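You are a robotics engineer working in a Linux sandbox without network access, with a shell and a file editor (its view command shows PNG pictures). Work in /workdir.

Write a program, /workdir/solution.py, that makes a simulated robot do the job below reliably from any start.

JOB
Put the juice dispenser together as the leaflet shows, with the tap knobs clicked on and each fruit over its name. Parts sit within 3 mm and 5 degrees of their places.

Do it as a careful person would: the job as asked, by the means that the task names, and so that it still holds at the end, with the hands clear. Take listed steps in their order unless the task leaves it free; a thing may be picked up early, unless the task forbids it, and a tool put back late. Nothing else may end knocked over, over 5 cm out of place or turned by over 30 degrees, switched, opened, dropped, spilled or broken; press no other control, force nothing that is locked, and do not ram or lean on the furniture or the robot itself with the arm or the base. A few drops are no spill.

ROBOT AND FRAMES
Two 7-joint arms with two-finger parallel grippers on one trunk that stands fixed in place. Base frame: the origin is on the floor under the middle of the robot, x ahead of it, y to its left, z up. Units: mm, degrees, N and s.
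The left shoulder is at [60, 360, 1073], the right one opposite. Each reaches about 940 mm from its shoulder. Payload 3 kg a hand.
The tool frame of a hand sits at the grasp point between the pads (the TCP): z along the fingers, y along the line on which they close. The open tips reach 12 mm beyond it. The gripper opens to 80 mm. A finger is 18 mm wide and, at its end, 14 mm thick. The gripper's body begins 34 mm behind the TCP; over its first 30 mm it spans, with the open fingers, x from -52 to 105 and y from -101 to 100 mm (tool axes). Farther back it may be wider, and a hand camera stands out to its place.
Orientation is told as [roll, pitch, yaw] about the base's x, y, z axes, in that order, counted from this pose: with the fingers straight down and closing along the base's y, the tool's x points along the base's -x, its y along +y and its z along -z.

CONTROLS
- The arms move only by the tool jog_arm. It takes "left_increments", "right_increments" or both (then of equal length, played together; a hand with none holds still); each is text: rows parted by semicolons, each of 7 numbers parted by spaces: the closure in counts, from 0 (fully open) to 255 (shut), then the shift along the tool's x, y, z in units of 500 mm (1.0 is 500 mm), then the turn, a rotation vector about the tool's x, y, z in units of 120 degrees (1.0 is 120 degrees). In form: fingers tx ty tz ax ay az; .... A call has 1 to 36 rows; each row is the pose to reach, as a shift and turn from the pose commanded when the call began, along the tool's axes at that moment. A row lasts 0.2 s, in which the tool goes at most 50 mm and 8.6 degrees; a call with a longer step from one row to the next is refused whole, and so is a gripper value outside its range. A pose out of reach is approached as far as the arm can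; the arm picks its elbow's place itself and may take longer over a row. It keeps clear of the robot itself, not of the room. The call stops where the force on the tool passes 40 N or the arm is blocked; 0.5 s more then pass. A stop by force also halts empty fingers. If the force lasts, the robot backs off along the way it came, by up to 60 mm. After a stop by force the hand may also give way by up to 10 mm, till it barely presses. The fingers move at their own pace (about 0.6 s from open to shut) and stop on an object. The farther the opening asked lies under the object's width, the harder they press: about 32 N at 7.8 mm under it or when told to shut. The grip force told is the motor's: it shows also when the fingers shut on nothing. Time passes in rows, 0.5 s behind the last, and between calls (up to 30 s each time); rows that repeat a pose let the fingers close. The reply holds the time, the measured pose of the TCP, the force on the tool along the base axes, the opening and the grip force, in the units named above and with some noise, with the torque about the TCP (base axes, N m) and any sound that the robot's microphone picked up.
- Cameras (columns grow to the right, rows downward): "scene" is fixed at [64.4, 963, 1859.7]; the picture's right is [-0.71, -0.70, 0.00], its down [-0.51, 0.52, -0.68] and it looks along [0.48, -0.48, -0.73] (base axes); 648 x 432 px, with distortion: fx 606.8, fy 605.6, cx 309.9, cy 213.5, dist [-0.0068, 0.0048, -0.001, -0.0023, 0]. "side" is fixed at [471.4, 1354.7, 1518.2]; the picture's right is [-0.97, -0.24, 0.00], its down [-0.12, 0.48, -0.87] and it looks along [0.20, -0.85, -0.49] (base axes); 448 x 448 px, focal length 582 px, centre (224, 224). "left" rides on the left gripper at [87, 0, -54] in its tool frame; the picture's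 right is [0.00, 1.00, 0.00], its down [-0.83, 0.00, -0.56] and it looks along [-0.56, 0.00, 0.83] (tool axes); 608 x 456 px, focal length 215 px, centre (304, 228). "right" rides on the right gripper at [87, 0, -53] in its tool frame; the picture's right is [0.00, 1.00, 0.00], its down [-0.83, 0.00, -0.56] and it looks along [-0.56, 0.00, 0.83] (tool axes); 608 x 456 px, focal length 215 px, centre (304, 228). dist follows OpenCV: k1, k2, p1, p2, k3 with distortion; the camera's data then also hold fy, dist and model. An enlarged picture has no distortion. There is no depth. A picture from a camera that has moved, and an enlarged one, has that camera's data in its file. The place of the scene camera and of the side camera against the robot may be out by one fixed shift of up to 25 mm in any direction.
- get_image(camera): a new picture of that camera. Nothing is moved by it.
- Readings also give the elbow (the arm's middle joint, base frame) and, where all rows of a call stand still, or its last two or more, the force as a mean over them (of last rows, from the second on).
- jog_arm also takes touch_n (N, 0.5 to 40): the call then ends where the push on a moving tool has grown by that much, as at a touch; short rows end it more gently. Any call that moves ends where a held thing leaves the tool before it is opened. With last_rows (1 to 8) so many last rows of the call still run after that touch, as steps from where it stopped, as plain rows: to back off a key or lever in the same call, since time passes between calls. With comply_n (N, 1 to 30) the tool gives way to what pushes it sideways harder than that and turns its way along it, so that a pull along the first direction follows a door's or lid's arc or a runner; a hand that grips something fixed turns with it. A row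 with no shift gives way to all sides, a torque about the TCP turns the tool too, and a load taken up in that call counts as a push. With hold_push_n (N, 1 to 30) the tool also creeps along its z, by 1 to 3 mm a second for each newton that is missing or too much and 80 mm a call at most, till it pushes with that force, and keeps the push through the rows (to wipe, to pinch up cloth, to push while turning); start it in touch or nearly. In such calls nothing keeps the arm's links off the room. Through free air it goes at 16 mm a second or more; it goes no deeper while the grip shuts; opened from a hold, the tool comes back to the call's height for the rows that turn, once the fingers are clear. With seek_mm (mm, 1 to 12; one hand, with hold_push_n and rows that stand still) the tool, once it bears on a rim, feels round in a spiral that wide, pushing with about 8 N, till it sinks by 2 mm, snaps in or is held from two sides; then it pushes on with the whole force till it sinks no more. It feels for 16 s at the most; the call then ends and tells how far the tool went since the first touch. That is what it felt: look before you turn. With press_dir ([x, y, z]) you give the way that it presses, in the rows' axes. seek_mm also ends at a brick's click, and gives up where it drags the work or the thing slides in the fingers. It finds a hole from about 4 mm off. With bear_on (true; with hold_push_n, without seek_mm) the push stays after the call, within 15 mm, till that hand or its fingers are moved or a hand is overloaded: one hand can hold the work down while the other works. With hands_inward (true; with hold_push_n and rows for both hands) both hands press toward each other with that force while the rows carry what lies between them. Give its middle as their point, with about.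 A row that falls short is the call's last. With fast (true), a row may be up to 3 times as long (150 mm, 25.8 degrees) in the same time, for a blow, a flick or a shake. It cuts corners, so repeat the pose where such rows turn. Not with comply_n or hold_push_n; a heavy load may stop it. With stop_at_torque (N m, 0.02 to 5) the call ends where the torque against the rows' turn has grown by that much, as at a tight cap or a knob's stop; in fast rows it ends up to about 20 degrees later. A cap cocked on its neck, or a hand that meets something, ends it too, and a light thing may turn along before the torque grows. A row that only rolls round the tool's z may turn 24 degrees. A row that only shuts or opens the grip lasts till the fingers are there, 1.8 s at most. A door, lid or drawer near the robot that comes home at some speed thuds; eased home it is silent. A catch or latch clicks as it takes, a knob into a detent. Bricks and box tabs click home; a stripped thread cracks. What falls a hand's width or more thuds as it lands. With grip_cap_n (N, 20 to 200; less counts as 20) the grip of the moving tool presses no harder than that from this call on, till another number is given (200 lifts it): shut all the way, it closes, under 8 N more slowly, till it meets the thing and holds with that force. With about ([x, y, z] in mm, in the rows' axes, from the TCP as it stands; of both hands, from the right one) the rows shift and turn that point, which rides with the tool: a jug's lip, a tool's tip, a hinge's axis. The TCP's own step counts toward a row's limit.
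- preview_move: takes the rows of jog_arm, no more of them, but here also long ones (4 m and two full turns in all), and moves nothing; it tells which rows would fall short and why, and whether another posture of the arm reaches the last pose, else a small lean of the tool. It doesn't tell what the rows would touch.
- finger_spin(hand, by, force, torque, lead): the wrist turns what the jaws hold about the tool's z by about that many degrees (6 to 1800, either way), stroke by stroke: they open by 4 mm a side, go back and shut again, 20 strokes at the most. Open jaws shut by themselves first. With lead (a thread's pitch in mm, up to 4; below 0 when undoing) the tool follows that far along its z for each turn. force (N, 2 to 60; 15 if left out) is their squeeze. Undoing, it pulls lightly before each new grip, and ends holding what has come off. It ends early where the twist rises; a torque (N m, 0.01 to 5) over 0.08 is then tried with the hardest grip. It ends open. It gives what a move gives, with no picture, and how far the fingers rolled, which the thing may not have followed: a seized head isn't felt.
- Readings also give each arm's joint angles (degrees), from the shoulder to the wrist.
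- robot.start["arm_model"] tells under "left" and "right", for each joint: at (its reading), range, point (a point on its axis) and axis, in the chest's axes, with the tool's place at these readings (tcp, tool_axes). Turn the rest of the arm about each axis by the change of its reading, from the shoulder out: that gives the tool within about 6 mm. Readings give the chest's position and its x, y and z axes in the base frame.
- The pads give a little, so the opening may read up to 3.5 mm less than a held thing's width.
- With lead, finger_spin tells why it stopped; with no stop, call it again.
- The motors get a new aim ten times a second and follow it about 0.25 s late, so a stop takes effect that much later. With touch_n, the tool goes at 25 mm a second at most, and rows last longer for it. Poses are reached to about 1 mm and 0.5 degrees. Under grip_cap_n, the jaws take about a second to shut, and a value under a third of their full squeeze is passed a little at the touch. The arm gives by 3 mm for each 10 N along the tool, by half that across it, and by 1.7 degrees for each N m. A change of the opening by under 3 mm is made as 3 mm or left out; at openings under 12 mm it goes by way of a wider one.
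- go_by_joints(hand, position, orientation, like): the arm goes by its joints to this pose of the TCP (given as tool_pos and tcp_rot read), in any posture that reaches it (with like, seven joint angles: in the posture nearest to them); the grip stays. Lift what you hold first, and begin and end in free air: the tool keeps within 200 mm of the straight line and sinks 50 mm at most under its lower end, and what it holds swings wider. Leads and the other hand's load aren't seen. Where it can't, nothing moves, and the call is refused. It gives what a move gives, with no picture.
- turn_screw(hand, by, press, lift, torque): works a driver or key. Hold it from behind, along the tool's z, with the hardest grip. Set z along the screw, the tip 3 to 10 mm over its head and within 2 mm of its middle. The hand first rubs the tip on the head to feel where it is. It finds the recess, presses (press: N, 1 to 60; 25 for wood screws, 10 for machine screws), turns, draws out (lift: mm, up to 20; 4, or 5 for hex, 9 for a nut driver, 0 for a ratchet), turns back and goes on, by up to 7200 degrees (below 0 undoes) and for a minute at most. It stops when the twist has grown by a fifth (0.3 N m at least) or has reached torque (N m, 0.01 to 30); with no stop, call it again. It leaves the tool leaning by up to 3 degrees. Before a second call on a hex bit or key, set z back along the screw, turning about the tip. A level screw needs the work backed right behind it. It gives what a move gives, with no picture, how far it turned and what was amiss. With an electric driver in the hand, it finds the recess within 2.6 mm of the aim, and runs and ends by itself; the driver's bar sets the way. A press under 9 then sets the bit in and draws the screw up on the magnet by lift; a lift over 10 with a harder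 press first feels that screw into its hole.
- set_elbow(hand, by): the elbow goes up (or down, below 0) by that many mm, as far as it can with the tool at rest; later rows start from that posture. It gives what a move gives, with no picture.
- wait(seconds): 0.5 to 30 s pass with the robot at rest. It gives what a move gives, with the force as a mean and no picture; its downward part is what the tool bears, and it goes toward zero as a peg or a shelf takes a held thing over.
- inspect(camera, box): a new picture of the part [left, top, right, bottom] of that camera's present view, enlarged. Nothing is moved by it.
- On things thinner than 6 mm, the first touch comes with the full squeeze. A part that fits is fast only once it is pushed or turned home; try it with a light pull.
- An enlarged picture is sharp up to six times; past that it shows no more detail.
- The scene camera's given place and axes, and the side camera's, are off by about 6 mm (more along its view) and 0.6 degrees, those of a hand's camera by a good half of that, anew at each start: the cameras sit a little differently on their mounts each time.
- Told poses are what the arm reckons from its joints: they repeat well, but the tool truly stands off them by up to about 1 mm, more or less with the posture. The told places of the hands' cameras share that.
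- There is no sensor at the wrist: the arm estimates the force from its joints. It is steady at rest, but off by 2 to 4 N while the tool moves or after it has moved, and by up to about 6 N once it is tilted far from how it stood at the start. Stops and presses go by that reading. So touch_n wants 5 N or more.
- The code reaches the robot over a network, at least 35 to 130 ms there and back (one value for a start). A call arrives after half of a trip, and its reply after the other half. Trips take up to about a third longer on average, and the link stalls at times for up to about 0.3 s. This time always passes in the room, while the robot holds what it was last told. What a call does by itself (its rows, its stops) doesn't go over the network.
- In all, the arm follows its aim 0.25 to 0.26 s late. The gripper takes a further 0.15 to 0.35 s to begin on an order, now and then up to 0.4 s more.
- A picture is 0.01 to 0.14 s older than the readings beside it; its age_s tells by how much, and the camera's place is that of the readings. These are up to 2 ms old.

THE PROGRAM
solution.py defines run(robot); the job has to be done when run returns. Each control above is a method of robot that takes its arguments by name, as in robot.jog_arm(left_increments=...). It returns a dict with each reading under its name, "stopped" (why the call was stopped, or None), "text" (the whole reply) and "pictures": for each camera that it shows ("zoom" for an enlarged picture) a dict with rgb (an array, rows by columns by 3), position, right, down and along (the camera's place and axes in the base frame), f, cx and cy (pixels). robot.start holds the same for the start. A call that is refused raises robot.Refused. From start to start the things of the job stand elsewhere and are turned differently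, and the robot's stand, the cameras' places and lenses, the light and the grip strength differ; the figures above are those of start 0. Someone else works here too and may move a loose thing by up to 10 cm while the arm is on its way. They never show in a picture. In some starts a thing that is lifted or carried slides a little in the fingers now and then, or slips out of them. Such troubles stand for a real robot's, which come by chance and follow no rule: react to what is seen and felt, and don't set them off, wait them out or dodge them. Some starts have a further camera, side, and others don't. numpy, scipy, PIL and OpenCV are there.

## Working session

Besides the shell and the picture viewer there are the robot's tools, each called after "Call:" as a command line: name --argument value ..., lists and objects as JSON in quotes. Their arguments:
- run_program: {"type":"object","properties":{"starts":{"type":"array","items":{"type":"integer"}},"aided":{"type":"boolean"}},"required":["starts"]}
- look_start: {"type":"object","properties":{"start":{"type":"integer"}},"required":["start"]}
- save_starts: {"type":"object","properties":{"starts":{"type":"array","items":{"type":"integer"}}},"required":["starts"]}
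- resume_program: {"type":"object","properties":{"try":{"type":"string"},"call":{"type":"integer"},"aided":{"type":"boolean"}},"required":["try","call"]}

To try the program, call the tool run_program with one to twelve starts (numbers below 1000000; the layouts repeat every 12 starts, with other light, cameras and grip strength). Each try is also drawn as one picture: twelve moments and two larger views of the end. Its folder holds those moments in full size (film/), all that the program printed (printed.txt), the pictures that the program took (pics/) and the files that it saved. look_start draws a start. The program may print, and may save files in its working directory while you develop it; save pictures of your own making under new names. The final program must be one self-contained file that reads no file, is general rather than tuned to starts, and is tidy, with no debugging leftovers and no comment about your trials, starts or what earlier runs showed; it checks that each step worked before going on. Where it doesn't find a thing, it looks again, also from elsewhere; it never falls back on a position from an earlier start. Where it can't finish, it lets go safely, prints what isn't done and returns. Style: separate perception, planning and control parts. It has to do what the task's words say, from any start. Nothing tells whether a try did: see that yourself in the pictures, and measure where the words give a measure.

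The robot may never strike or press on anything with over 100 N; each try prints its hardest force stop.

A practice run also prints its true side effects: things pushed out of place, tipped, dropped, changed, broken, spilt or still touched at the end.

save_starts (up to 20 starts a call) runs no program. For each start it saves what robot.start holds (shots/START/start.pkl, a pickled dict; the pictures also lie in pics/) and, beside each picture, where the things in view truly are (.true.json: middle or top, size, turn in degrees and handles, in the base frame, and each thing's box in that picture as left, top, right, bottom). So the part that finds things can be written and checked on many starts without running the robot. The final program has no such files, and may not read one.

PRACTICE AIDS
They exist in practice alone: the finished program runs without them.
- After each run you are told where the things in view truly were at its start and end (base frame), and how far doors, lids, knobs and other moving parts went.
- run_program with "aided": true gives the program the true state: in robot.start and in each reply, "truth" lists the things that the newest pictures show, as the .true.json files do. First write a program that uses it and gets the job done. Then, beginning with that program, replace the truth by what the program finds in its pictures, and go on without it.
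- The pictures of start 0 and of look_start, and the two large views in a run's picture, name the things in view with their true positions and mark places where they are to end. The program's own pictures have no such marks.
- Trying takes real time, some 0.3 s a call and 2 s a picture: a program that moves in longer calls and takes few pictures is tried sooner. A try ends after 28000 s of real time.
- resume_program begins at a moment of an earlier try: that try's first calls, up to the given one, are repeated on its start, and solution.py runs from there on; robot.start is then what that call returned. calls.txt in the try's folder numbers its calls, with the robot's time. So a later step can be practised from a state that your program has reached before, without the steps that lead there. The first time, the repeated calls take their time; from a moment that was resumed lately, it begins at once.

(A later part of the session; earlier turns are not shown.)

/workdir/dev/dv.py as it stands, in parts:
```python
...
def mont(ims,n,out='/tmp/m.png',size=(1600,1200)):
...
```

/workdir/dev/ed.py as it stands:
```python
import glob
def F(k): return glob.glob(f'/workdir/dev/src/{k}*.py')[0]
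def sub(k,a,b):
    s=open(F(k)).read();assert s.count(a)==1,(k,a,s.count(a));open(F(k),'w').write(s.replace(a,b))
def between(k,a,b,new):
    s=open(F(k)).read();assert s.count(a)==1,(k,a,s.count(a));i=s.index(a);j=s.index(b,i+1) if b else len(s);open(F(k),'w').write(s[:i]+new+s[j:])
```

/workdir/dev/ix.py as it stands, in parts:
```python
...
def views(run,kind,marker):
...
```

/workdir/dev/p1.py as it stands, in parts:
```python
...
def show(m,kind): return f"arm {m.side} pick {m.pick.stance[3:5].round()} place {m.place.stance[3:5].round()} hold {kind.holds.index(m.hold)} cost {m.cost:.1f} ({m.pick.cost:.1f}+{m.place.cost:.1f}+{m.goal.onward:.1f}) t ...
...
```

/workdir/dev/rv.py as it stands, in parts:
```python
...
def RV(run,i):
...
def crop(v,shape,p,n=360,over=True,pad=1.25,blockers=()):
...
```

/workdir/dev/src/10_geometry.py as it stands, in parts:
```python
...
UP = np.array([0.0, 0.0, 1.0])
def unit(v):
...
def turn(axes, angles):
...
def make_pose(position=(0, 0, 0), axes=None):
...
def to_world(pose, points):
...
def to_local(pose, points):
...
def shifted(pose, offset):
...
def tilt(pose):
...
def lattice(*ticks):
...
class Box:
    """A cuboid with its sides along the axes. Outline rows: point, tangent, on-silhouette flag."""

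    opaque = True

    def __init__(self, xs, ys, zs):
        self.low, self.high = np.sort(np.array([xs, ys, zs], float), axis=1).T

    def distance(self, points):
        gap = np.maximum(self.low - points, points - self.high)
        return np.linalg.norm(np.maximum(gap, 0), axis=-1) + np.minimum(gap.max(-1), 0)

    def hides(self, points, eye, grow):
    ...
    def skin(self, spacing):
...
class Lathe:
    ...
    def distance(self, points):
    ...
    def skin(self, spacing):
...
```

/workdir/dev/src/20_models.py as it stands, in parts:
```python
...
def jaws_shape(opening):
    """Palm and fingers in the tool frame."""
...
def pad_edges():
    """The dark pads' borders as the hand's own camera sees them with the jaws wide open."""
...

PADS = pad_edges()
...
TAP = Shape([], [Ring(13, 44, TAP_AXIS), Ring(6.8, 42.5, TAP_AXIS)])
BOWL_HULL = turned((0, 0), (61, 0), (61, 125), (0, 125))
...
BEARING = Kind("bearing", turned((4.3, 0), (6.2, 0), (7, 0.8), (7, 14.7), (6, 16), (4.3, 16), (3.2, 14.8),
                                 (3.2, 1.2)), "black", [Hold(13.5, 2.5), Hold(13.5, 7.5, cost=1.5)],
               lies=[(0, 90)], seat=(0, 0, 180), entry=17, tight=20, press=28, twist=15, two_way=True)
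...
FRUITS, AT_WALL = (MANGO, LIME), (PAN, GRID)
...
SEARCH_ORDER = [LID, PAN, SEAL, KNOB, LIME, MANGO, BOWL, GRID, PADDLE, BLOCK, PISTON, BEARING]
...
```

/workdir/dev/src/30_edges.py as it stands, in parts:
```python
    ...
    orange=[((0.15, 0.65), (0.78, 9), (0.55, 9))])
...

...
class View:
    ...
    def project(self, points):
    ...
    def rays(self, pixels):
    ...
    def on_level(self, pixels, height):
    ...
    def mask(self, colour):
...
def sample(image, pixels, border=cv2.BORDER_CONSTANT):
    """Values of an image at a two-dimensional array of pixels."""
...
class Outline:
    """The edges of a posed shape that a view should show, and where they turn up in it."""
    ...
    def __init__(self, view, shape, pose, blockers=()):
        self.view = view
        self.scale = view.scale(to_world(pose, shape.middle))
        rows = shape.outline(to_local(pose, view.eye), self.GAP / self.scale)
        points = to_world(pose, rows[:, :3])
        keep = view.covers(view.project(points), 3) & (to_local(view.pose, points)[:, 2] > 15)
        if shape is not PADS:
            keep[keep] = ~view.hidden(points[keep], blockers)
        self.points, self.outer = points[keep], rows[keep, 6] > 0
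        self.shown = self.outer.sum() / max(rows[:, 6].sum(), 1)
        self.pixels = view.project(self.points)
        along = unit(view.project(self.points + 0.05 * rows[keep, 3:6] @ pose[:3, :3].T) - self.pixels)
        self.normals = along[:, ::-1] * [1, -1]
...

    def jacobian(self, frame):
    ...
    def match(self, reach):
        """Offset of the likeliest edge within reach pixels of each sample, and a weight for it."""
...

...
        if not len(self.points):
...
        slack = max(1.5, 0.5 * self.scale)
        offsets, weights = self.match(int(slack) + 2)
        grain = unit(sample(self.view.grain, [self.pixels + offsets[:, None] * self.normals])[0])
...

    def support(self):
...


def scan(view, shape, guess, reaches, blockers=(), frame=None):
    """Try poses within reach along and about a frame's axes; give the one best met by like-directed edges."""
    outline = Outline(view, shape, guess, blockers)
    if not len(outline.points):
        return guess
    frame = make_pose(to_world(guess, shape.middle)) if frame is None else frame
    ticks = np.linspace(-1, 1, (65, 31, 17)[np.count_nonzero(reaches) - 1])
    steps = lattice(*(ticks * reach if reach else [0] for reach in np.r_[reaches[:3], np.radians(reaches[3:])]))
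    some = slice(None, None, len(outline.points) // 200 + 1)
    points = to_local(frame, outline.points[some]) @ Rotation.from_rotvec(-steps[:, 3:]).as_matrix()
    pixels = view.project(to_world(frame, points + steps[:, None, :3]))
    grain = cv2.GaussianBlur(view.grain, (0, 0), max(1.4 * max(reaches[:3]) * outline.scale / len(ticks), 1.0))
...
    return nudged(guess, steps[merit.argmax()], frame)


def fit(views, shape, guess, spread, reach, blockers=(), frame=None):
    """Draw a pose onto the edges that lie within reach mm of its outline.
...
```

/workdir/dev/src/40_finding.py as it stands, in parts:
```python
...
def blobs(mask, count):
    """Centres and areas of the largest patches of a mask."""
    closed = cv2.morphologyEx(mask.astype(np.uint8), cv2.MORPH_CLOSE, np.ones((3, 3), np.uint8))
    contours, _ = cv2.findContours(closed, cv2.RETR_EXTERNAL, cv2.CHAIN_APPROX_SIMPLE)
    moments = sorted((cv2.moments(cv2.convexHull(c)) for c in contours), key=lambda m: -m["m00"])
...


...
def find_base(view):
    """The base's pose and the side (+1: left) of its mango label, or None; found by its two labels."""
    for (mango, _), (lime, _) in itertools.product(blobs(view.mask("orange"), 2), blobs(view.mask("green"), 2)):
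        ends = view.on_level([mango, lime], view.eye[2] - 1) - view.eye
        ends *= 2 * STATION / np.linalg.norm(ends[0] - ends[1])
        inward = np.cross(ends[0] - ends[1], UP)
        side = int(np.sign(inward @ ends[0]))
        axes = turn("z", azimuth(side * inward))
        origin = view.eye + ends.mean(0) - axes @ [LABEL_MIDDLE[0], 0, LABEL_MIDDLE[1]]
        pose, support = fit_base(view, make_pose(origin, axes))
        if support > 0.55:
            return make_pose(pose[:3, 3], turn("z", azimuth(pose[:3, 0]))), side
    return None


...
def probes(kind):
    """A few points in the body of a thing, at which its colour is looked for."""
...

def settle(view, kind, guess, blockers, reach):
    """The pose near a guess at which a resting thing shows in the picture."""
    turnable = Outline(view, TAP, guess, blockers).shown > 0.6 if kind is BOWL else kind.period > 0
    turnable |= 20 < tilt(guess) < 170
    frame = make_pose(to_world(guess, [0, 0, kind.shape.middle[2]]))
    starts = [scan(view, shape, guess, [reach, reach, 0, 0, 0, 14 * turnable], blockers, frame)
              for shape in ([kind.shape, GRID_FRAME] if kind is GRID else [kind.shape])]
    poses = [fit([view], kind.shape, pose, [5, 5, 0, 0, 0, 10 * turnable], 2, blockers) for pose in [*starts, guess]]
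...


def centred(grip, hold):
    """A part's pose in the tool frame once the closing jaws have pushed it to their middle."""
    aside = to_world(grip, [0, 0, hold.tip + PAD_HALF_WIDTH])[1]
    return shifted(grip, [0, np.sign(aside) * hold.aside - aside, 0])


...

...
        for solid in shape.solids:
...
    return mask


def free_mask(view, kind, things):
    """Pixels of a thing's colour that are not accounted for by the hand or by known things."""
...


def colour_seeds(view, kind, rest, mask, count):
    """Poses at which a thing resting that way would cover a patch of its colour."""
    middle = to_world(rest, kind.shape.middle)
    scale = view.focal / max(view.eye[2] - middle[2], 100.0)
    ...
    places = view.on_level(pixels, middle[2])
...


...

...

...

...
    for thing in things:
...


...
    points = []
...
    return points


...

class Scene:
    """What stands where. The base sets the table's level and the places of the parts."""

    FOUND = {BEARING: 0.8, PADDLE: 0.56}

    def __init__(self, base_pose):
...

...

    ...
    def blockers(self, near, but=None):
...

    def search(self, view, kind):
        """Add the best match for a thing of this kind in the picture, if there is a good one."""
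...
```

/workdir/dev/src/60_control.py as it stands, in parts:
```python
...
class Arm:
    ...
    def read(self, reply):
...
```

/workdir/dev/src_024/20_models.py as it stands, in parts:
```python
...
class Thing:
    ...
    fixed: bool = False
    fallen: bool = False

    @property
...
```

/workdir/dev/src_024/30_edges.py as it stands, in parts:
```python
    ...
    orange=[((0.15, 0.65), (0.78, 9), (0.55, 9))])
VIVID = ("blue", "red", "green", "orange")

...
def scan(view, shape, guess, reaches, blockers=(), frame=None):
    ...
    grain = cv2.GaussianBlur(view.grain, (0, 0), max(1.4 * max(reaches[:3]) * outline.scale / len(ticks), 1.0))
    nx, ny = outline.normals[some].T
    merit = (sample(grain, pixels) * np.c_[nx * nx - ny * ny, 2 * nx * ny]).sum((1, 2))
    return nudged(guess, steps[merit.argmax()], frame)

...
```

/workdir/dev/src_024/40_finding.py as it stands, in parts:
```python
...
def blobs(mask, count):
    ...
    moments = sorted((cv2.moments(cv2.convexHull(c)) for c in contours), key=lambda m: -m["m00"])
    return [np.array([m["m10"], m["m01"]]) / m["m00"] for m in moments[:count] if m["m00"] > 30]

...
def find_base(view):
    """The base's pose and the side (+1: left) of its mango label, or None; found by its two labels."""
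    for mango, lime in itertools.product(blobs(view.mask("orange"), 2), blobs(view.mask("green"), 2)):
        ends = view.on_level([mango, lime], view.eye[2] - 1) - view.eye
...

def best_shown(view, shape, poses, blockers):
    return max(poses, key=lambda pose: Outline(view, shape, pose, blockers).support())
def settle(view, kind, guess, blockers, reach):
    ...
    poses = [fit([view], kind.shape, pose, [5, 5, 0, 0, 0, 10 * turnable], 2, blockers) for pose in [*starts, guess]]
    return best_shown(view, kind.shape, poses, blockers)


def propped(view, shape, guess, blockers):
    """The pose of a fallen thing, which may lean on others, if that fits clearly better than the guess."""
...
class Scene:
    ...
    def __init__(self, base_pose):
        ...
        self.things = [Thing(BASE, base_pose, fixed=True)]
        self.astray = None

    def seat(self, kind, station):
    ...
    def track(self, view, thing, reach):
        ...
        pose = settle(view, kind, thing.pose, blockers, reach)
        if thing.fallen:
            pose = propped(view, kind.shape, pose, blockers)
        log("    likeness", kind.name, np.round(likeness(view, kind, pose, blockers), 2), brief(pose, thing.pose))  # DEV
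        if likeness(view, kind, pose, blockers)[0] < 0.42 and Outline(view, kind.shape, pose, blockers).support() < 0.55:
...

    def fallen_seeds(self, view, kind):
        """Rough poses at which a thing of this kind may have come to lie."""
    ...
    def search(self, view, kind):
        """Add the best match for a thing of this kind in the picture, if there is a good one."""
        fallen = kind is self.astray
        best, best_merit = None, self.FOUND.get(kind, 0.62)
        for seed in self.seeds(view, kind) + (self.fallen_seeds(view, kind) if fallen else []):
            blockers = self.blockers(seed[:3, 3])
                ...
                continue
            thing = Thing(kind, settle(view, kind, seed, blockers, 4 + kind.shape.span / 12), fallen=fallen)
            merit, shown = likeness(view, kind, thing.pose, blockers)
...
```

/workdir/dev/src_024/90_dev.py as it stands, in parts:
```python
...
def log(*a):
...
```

View /tmp/m.png

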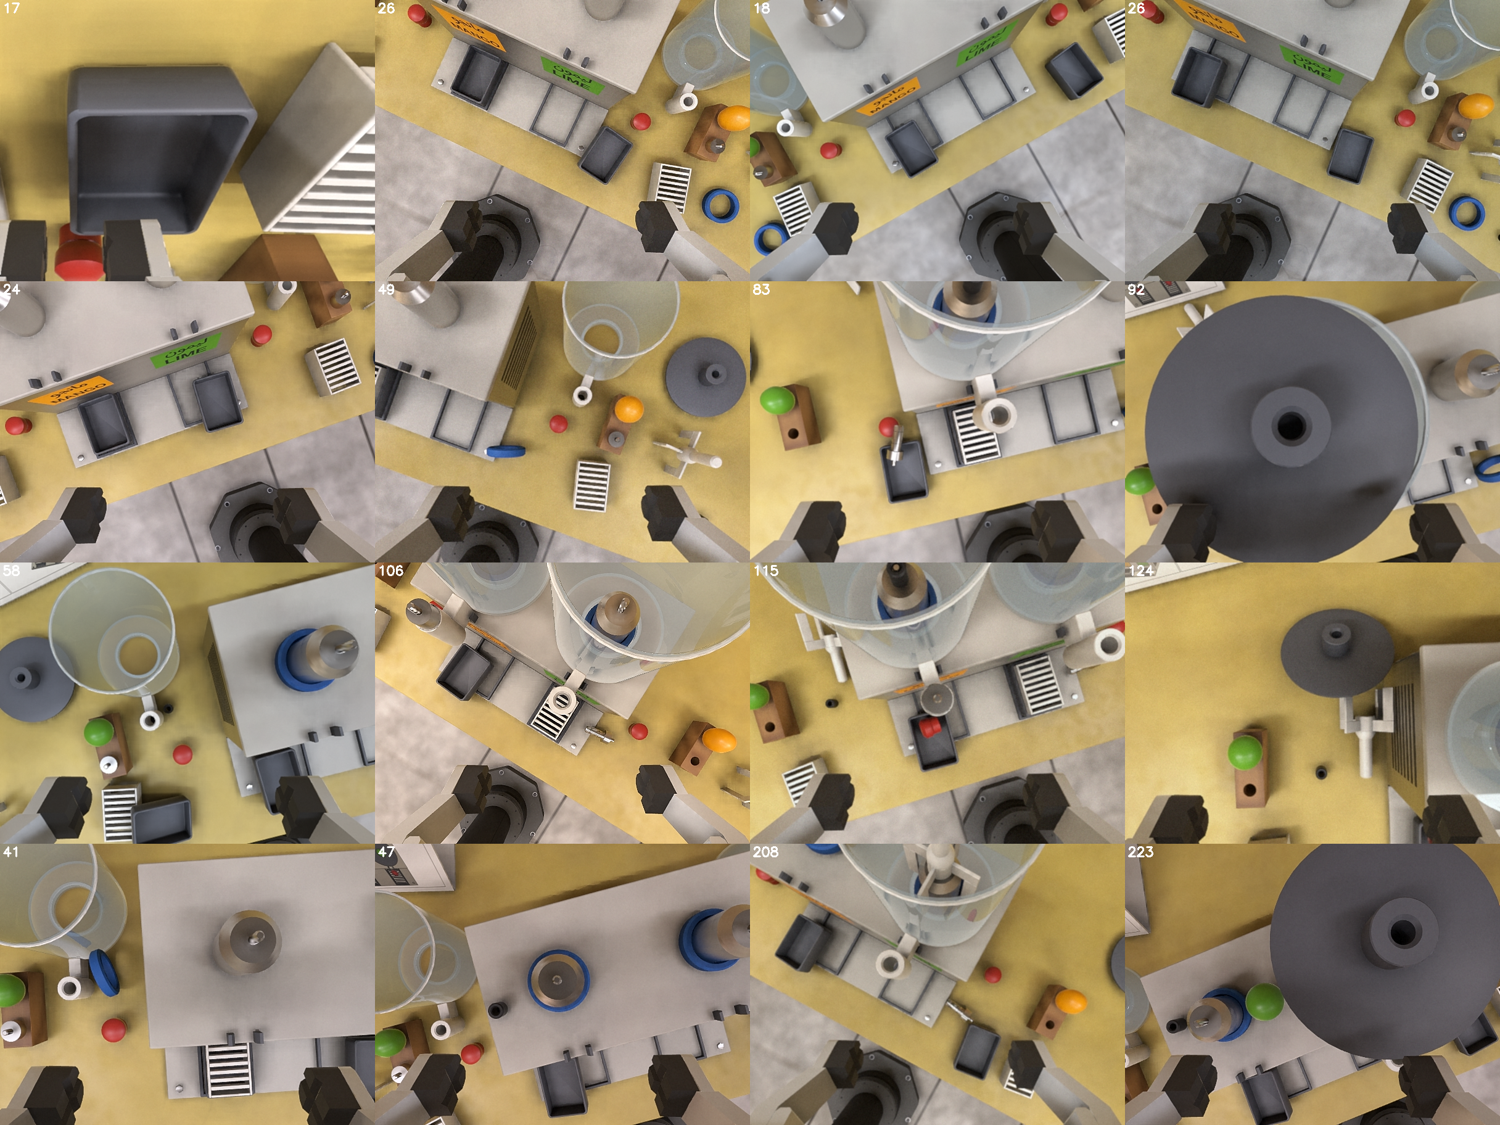

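```bash
cd /workdir && cat > /tmp/e.py <<'EOF'
exec(open('/workdir/dev/ed.py').read())
sub('20','    fallen: bool = False\n','')
# ---- edges
between('30','    def support(self):','\n\ndef scan(','''    def hits(self):
        """Which samples lie on a like-directed edge of the picture."""
        if not len(self.points):
            return np.zeros(0, bool)
        slack = max(1.5, 0.5 * self.scale)
        offsets, weights = self.match(int(slack) + 2)
        grain = unit(sample(self.view.grain, [self.pixels + offsets[:, None] * self.normals])[0])
        return (np.abs(offsets) < slack) & (weights > 0.1) & ((grain * self.grain).sum(1) > 0.7)

    def support(self):
        """The share of the silhouette that the picture bears out."""
        return self.hits()[self.outer].mean() if self.outer.sum() >= 6 else 0.0
''')
sub('30','''        self.normals = along[:, ::-1] * [1, -1]
''','''        self.normals = along[:, ::-1] * [1, -1]
        self.grain = np.c_[self.normals ** 2 @ [1, -1], 2 * self.normals.prod(1)]
''')
sub('30','''    nx, ny = outline.normals[some].T
    merit = (sample(grain, pixels) * np.c_[nx * nx - ny * ny, 2 * nx * ny]).sum((1, 2))
''','''    merit = (sample(grain, pixels) * outline.grain[some]).sum((1, 2))
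''')
# ---- finding
sub('40','''    return [np.array([m["m10"], m["m01"]]) / m["m00"] for m in moments[:count] if m["m00"] > 30]''','''    return [(np.array([m["m10"], m["m01"]]) / m["m00"], m["m00"]) for m in moments[:count] if m["m00"] > 30]''')
sub('40','''    for mango, lime in itertools.product(''','''    for (mango, _), (lime, _) in itertools.product(''')
between('40','def best_shown(','def settle(','')
sub('40','''    return best_shown(view, kind.shape, poses, blockers)
''','''    return max(poses, key=lambda pose: Outline(view, kind.shape, pose, blockers).support())
''')
between('40','def propped(','def centred(','')
sub('40','''        if thing.fallen:
            pose = propped(view, kind.shape, pose, blockers)
''','')
between('40','    def fallen_seeds(','    def search(','')
sub('40','''        fallen = kind is self.astray
''','')
sub('40',''' + (self.fallen_seeds(view, kind) if fallen else []):''',':')
sub('40',', fallen=fallen)',')')
sub('40','''        self.astray = None
''','')
sub('40','''    """What stands where. The base sets the table's level and the places of the parts.

    A missing part of the kind that is astray is looked for in every pose in which it may have fallen.
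    """''','''    """What stands where. The base sets the table's level and the places of the parts."""''')
between('40','def free_mask(','def colour_seeds(','''def blank_out(mask, view, things):
    """Clear a mask where the hand or the opaque bodies of these things show."""
    for shape, pose in [(jaws_shape(view.opening), view.tool), *((thing.kind.shape, thing.pose) for thing in things)]:
        for solid in shape.solids:
            if solid.opaque:
                pixels = np.clip(view.project(to_world(pose, solid.skin(15))), -2e4, 2e4)
                cv2.fillConvexPoly(mask, cv2.convexHull(pixels.round().astype(np.int32)), 0)
    return mask


def free_mask(view, kind, things):
    """Pixels of a thing's colour that are not accounted for by the hand or by known things."""
    rivals = [thing for thing in things if kind.colour not in VIVID or thing.kind is kind]
    return blank_out(view.mask(kind.colour), view, rivals)


''')
sub('10','''    """A cuboid with its sides along the axes. Outline rows: point, tangent, on-silhouette flag."""
''','''    """A cuboid with its sides along the axes. Outline rows: point, tangent, on-silhouette flag."""

    opaque = True
''')
sub('40','class Scene:','''def stray_masks(view, kind, things):
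    """Masks in which a fallen thing may stand out: by its colour, or by edges that nothing known accounts for."""
    base, scale = things[0], view.scale(view.on_level(view.centre, things[0].pose[2, 3]))

    def morph(mask, operation, size):
        return cv2.morphologyEx(mask, operation, cv2.getStructuringElement(cv2.MORPH_ELLIPSE, (int(size * scale) | 1,) * 2))

    if kind.colour not in PALE:
        rivals = [thing for thing in things[1:] if kind.colour not in VIVID or thing.kind is kind]
        return [morph(blank_out(view.mask(kind.colour), view, rivals), cv2.MORPH_OPEN, 12 if kind.colour == "dark" else 6 if kind is BEARING else 2)]
    edges = (np.linalg.norm(view.grain, axis=2) > 0.55).astype(np.float32)
    for thing in things:
        for pixel in Outline(view, thing.kind.shape, thing.pose).pixels:
            cv2.circle(edges, pixel.round().astype(int), 4, 0, -1)
    busy = morph(morph(blank_out(edges, view, things[1:]), cv2.MORPH_CLOSE, 8), cv2.MORPH_OPEN, 9)
    return [morph(blank_out(view.mask("steel"), view, things), cv2.MORPH_OPEN, 3), busy]


def suspects(views, kind, things):
    """Points at which two views agree on a patch that could be a fallen thing, the likeliest first."""
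    sides = kind.shape.high - kind.shape.low
    usual_area, rated = 0.8 * (sides * np.roll(sides, 1)).mean(), []
    patches = [[blob for mask in stray_masks(view, kind, things) for blob in blobs(mask, 12)] for view in views]
    for pair in itertools.product(*patches):
        first, second = (view.rays(centre) for view, (centre, _) in zip(views, pair))
        depths, miss = np.linalg.lstsq(np.c_[first, -second], views[1].eye - views[0].eye, rcond=None)[:2]
        middle = views[0].eye + depths[0] * first
        sizes = [area / view.scale(middle) ** 2 / usual_area for view, (_, area) in zip(views, pair)]
        if WORK_SPACE.distance(to_local(things[0].pose, middle)) < 0:
            rated.append((np.sqrt(miss.sum()) / (2 + kind.shape.span / 12) + np.abs(np.log(sizes)).sum(), middle))
    points = []
    for misfit, middle in sorted(rated, key=lambda rating: rating[0]):
        if misfit < 3.5 and all(np.linalg.norm(middle - point) > kind.shape.span / 2 for point in points):
            log("  suspect", round(misfit, 1), np.round(middle))  # DEV
            points.append(middle)
    return points


def attitudes(kind, lean):
    """The orientations, about 15 degrees apart, of a thing whose axis leans by this angle."""
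    yaws = np.linspace(0, 360, max(round(24 * np.sin(np.radians(lean))), 1), endpoint=False)
    return turn("zyz", lattice(np.arange(0, max(kind.period, 1), 15), [lean], yaws))


def rough_poses(view, kind, middle):
    """For each lean of its axis, the few poses near a point at which a thing agrees best with a view."""
    shape, scale = kind.shape, view.scale(middle)
    grain = cv2.GaussianBlur(view.grain, (0, 0), scale * shape.span / 28)
    grain /= np.linalg.norm(grain, axis=2, keepdims=True) + 0.15
    shifts = lattice(*[np.linspace(-1, 1, 13) * scale * (2 + shape.span / 5)] * 2)
    colour = view.mask(kind.colour)
    for lean in np.arange(0, 91 if kind.two_way else 181, 22.5):
        rated = []
        for axes in attitudes(kind, lean):
            pose = make_pose(middle - axes @ shape.middle, axes)
            outline = Outline(view, shape, pose)
            if len(outline.points):
                some = slice(None, None, len(outline.points) // 120 + 1)
                merits = (sample(grain, outline.pixels[some] + shifts[:, None]) * outline.grain[some]).sum(2).mean(1)
                merits += 0.4 * sample(colour, view.project(to_world(pose, probes(kind))) + shifts[:, None]).mean(1)
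                rated.append((merits.max(), shifted(pose, view.pose[:3, :2] @ shifts[merits.argmax()] / scale)))
        yield from (pose for _, pose in sorted(rated, key=lambda rating: -rating[0])[:4])


def find_fallen(views, kind, middle, blockers):
    """The pose of a thing that lies anyhow near a point, as two views show it, or None."""
    shape, best, best_merit = kind.shape, None, 0
    sight = Rotation.align_vectors([middle - views[0].eye], [UP])[0].as_matrix()
    for pose in rough_poses(views[0], kind, middle):
        pose = scan(views[1], shape, pose, [0, 0, 5 + shape.span / 3, 0, 0, 0], blockers, make_pose(middle, sight))
        for reach in (2 + shape.span / 12, 1 + shape.span / 30, 1):
            pose = fit(views, shape, pose, [5, 5, 5, 8, 8, 8], reach, blockers)
        outlines = [Outline(view, shape, pose, blockers) for view in views]
        merit = sum((outline.hits() - 0.2 - 0.2 * outline.outer).sum() for outline in outlines)
        if merit > best_merit and min(outline.support() * min(2.5 * outline.shown, 1) for outline in outlines) > 0.55:
            best, best_merit = pose, merit
    return best


class Scene:''')
sub('30','''VIVID = ("blue", "red", "green", "orange")''','''VIVID, PALE = ("blue", "red", "green", "orange"), ("white", "clear", "steel")''')
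sub('20','''PADS = pad_edges()
''','''PADS = pad_edges()
WORK_SPACE = Box((-260, 300), (-660, 660), (-25, 330))
''')
EOF
python3 /tmp/e.py
cat > dev/f1.py <<'EOF'
exec(open('/workdir/dev/rv.py').read())
def true_near(v,kind,mid=None):
    key={"lime":"topper","mango":"topper"}.get(kind.name,kind.name.split()[-1])
    known=[t.middle for t in v.scene.things if t.kind is kind or (key=='topper' and t.kind in FRUITS)]
    c=[t for t in (v.truth or []) if t['name'].endswith(key) and all(np.linalg.norm(np.array(t['centre'])-k)>30 for k in known)]
    return c[0] if c else None
if sys.argv[0].endswith('f1.py'):
  ims=[]
  for a in sys.argv[1:]:
    run,name,i,j=a.split(':');kind=[k for k in SEARCH_ORDER if k.name.endswith(name)][0];V=[RV(run,int(i)),RV(run,int(j))];sc=V[0].scene
    t=time.time();S=suspects(V,kind,sc.things);T=true_near(V[0],kind);out=[a,'base %.0f'%np.linalg.norm(V[0].eye-V[1].eye),T and (T['centre'],T['tilt']),[s.round().tolist() for s in S[:3]]]
    for m in S[:3]:
        p=find_fallen(V,kind,m,sc.blockers(m))
        if p is not None:
            out+=['->',to_world(p,kind.shape.middle).round(),round(tilt(p)),[round(Outline(v,kind.shape,p,sc.blockers(m)).support(),2).item() for v in V]];ims+=[crop(v,kind.shape,p,240) for v in V];break
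    print(*out,'%.0fs'%(time.time()-t),flush=True)
  if ims: mont(ims,6)
EOF
python3 dev/f1.py 025_start19:pan:24:26 025_start12:seal:49:51 025_start12:piston:83:85 025_start12:lid:92:94 025_start16:bearing:58:60 025_start17:piston:106:108 025_start17:knob:115:117 025_start17:lid:124:126 025_start19:seal:41:43 025_start21:bearing:47:49 025_start21:piston:208:210 025_start21:lime:223:225 025_start14:bowl:64:66 2>&1 | cut -c1-260
```

```text
025_start19:pan:24:26 base 108 ([635.0, 103.0, 763.0], 0) [[660.0, 197.0, 950.0], [694.0, 236.0, 821.0]] -> [697. 261. 837.] 82 [0.58, 0.78] 13s
025_start12:seal:49:51 base 123 ([641.0, -63.0, 768.0], 90) [[640.0, -63.0, 772.0]] -> [641. -63. 767.] 90 [0.8, 0.86] 3s
025_start12:piston:83:85 base 110 ([666.0, 278.0, 768.0], 93) [[677.0, 271.0, 858.0]] 5s
025_start12:lid:92:94 base 133 ([774.0, 180.0, 1008.0], 7) [] 0s
025_start16:bearing:58:60 base 126 ([765.0, 216.0, 748.0], 0) [[703.0, 220.0, 918.0], [707.0, 62.0, 873.0], [778.0, 147.0, 821.0]] -> [776. 145. 829.] 98 [0.63, 0.64] 6s
025_start17:piston:106:108 base 102 None [[666.0, 151.0, 805.0], [672.0, -56.0, 784.0], [670.0, 112.0, 896.0]] 13s
025_start17:knob:115:117 base 103 None [] 0s
025_start17:lid:124:126 base 111 ([869.0, 304.0, 781.0], 31) [[863.0, 291.0, 753.0]] -> [869. 303. 780.] 30 [0.93, 0.91] 6s
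025_start19:seal:41:43 base 119 ([770.0, 405.0, 767.0], 90) [[771.0, 406.0, 772.0]] -> [771. 405. 768.] 90 [0.85, 0.8] 2s
025_start21:bearing:47:49 base 130 ([764.0, 231.0, 878.0], 0) [[765.0, 231.0, 878.0], [708.0, 18.0, 874.0], [641.0, 225.0, 783.0]] -> [764. 231. 878.] 0 [0.9, 1.0] 2s
025_start21:piston:208:210 base 111 None [[665.0, -70.0, 768.0], [596.0, 193.0, 750.0], [631.0, 203.0, 819.0]] 12s
025_start21:lime:223:225 base 85 None [[771.0, 121.0, 906.0]] -> [771. 121. 897.] 5 [0.89, 0.92] 5s
025_start14:bowl:64:66 base 113 ([921.0, -335.0, 797.0], 90) [] 0s
```

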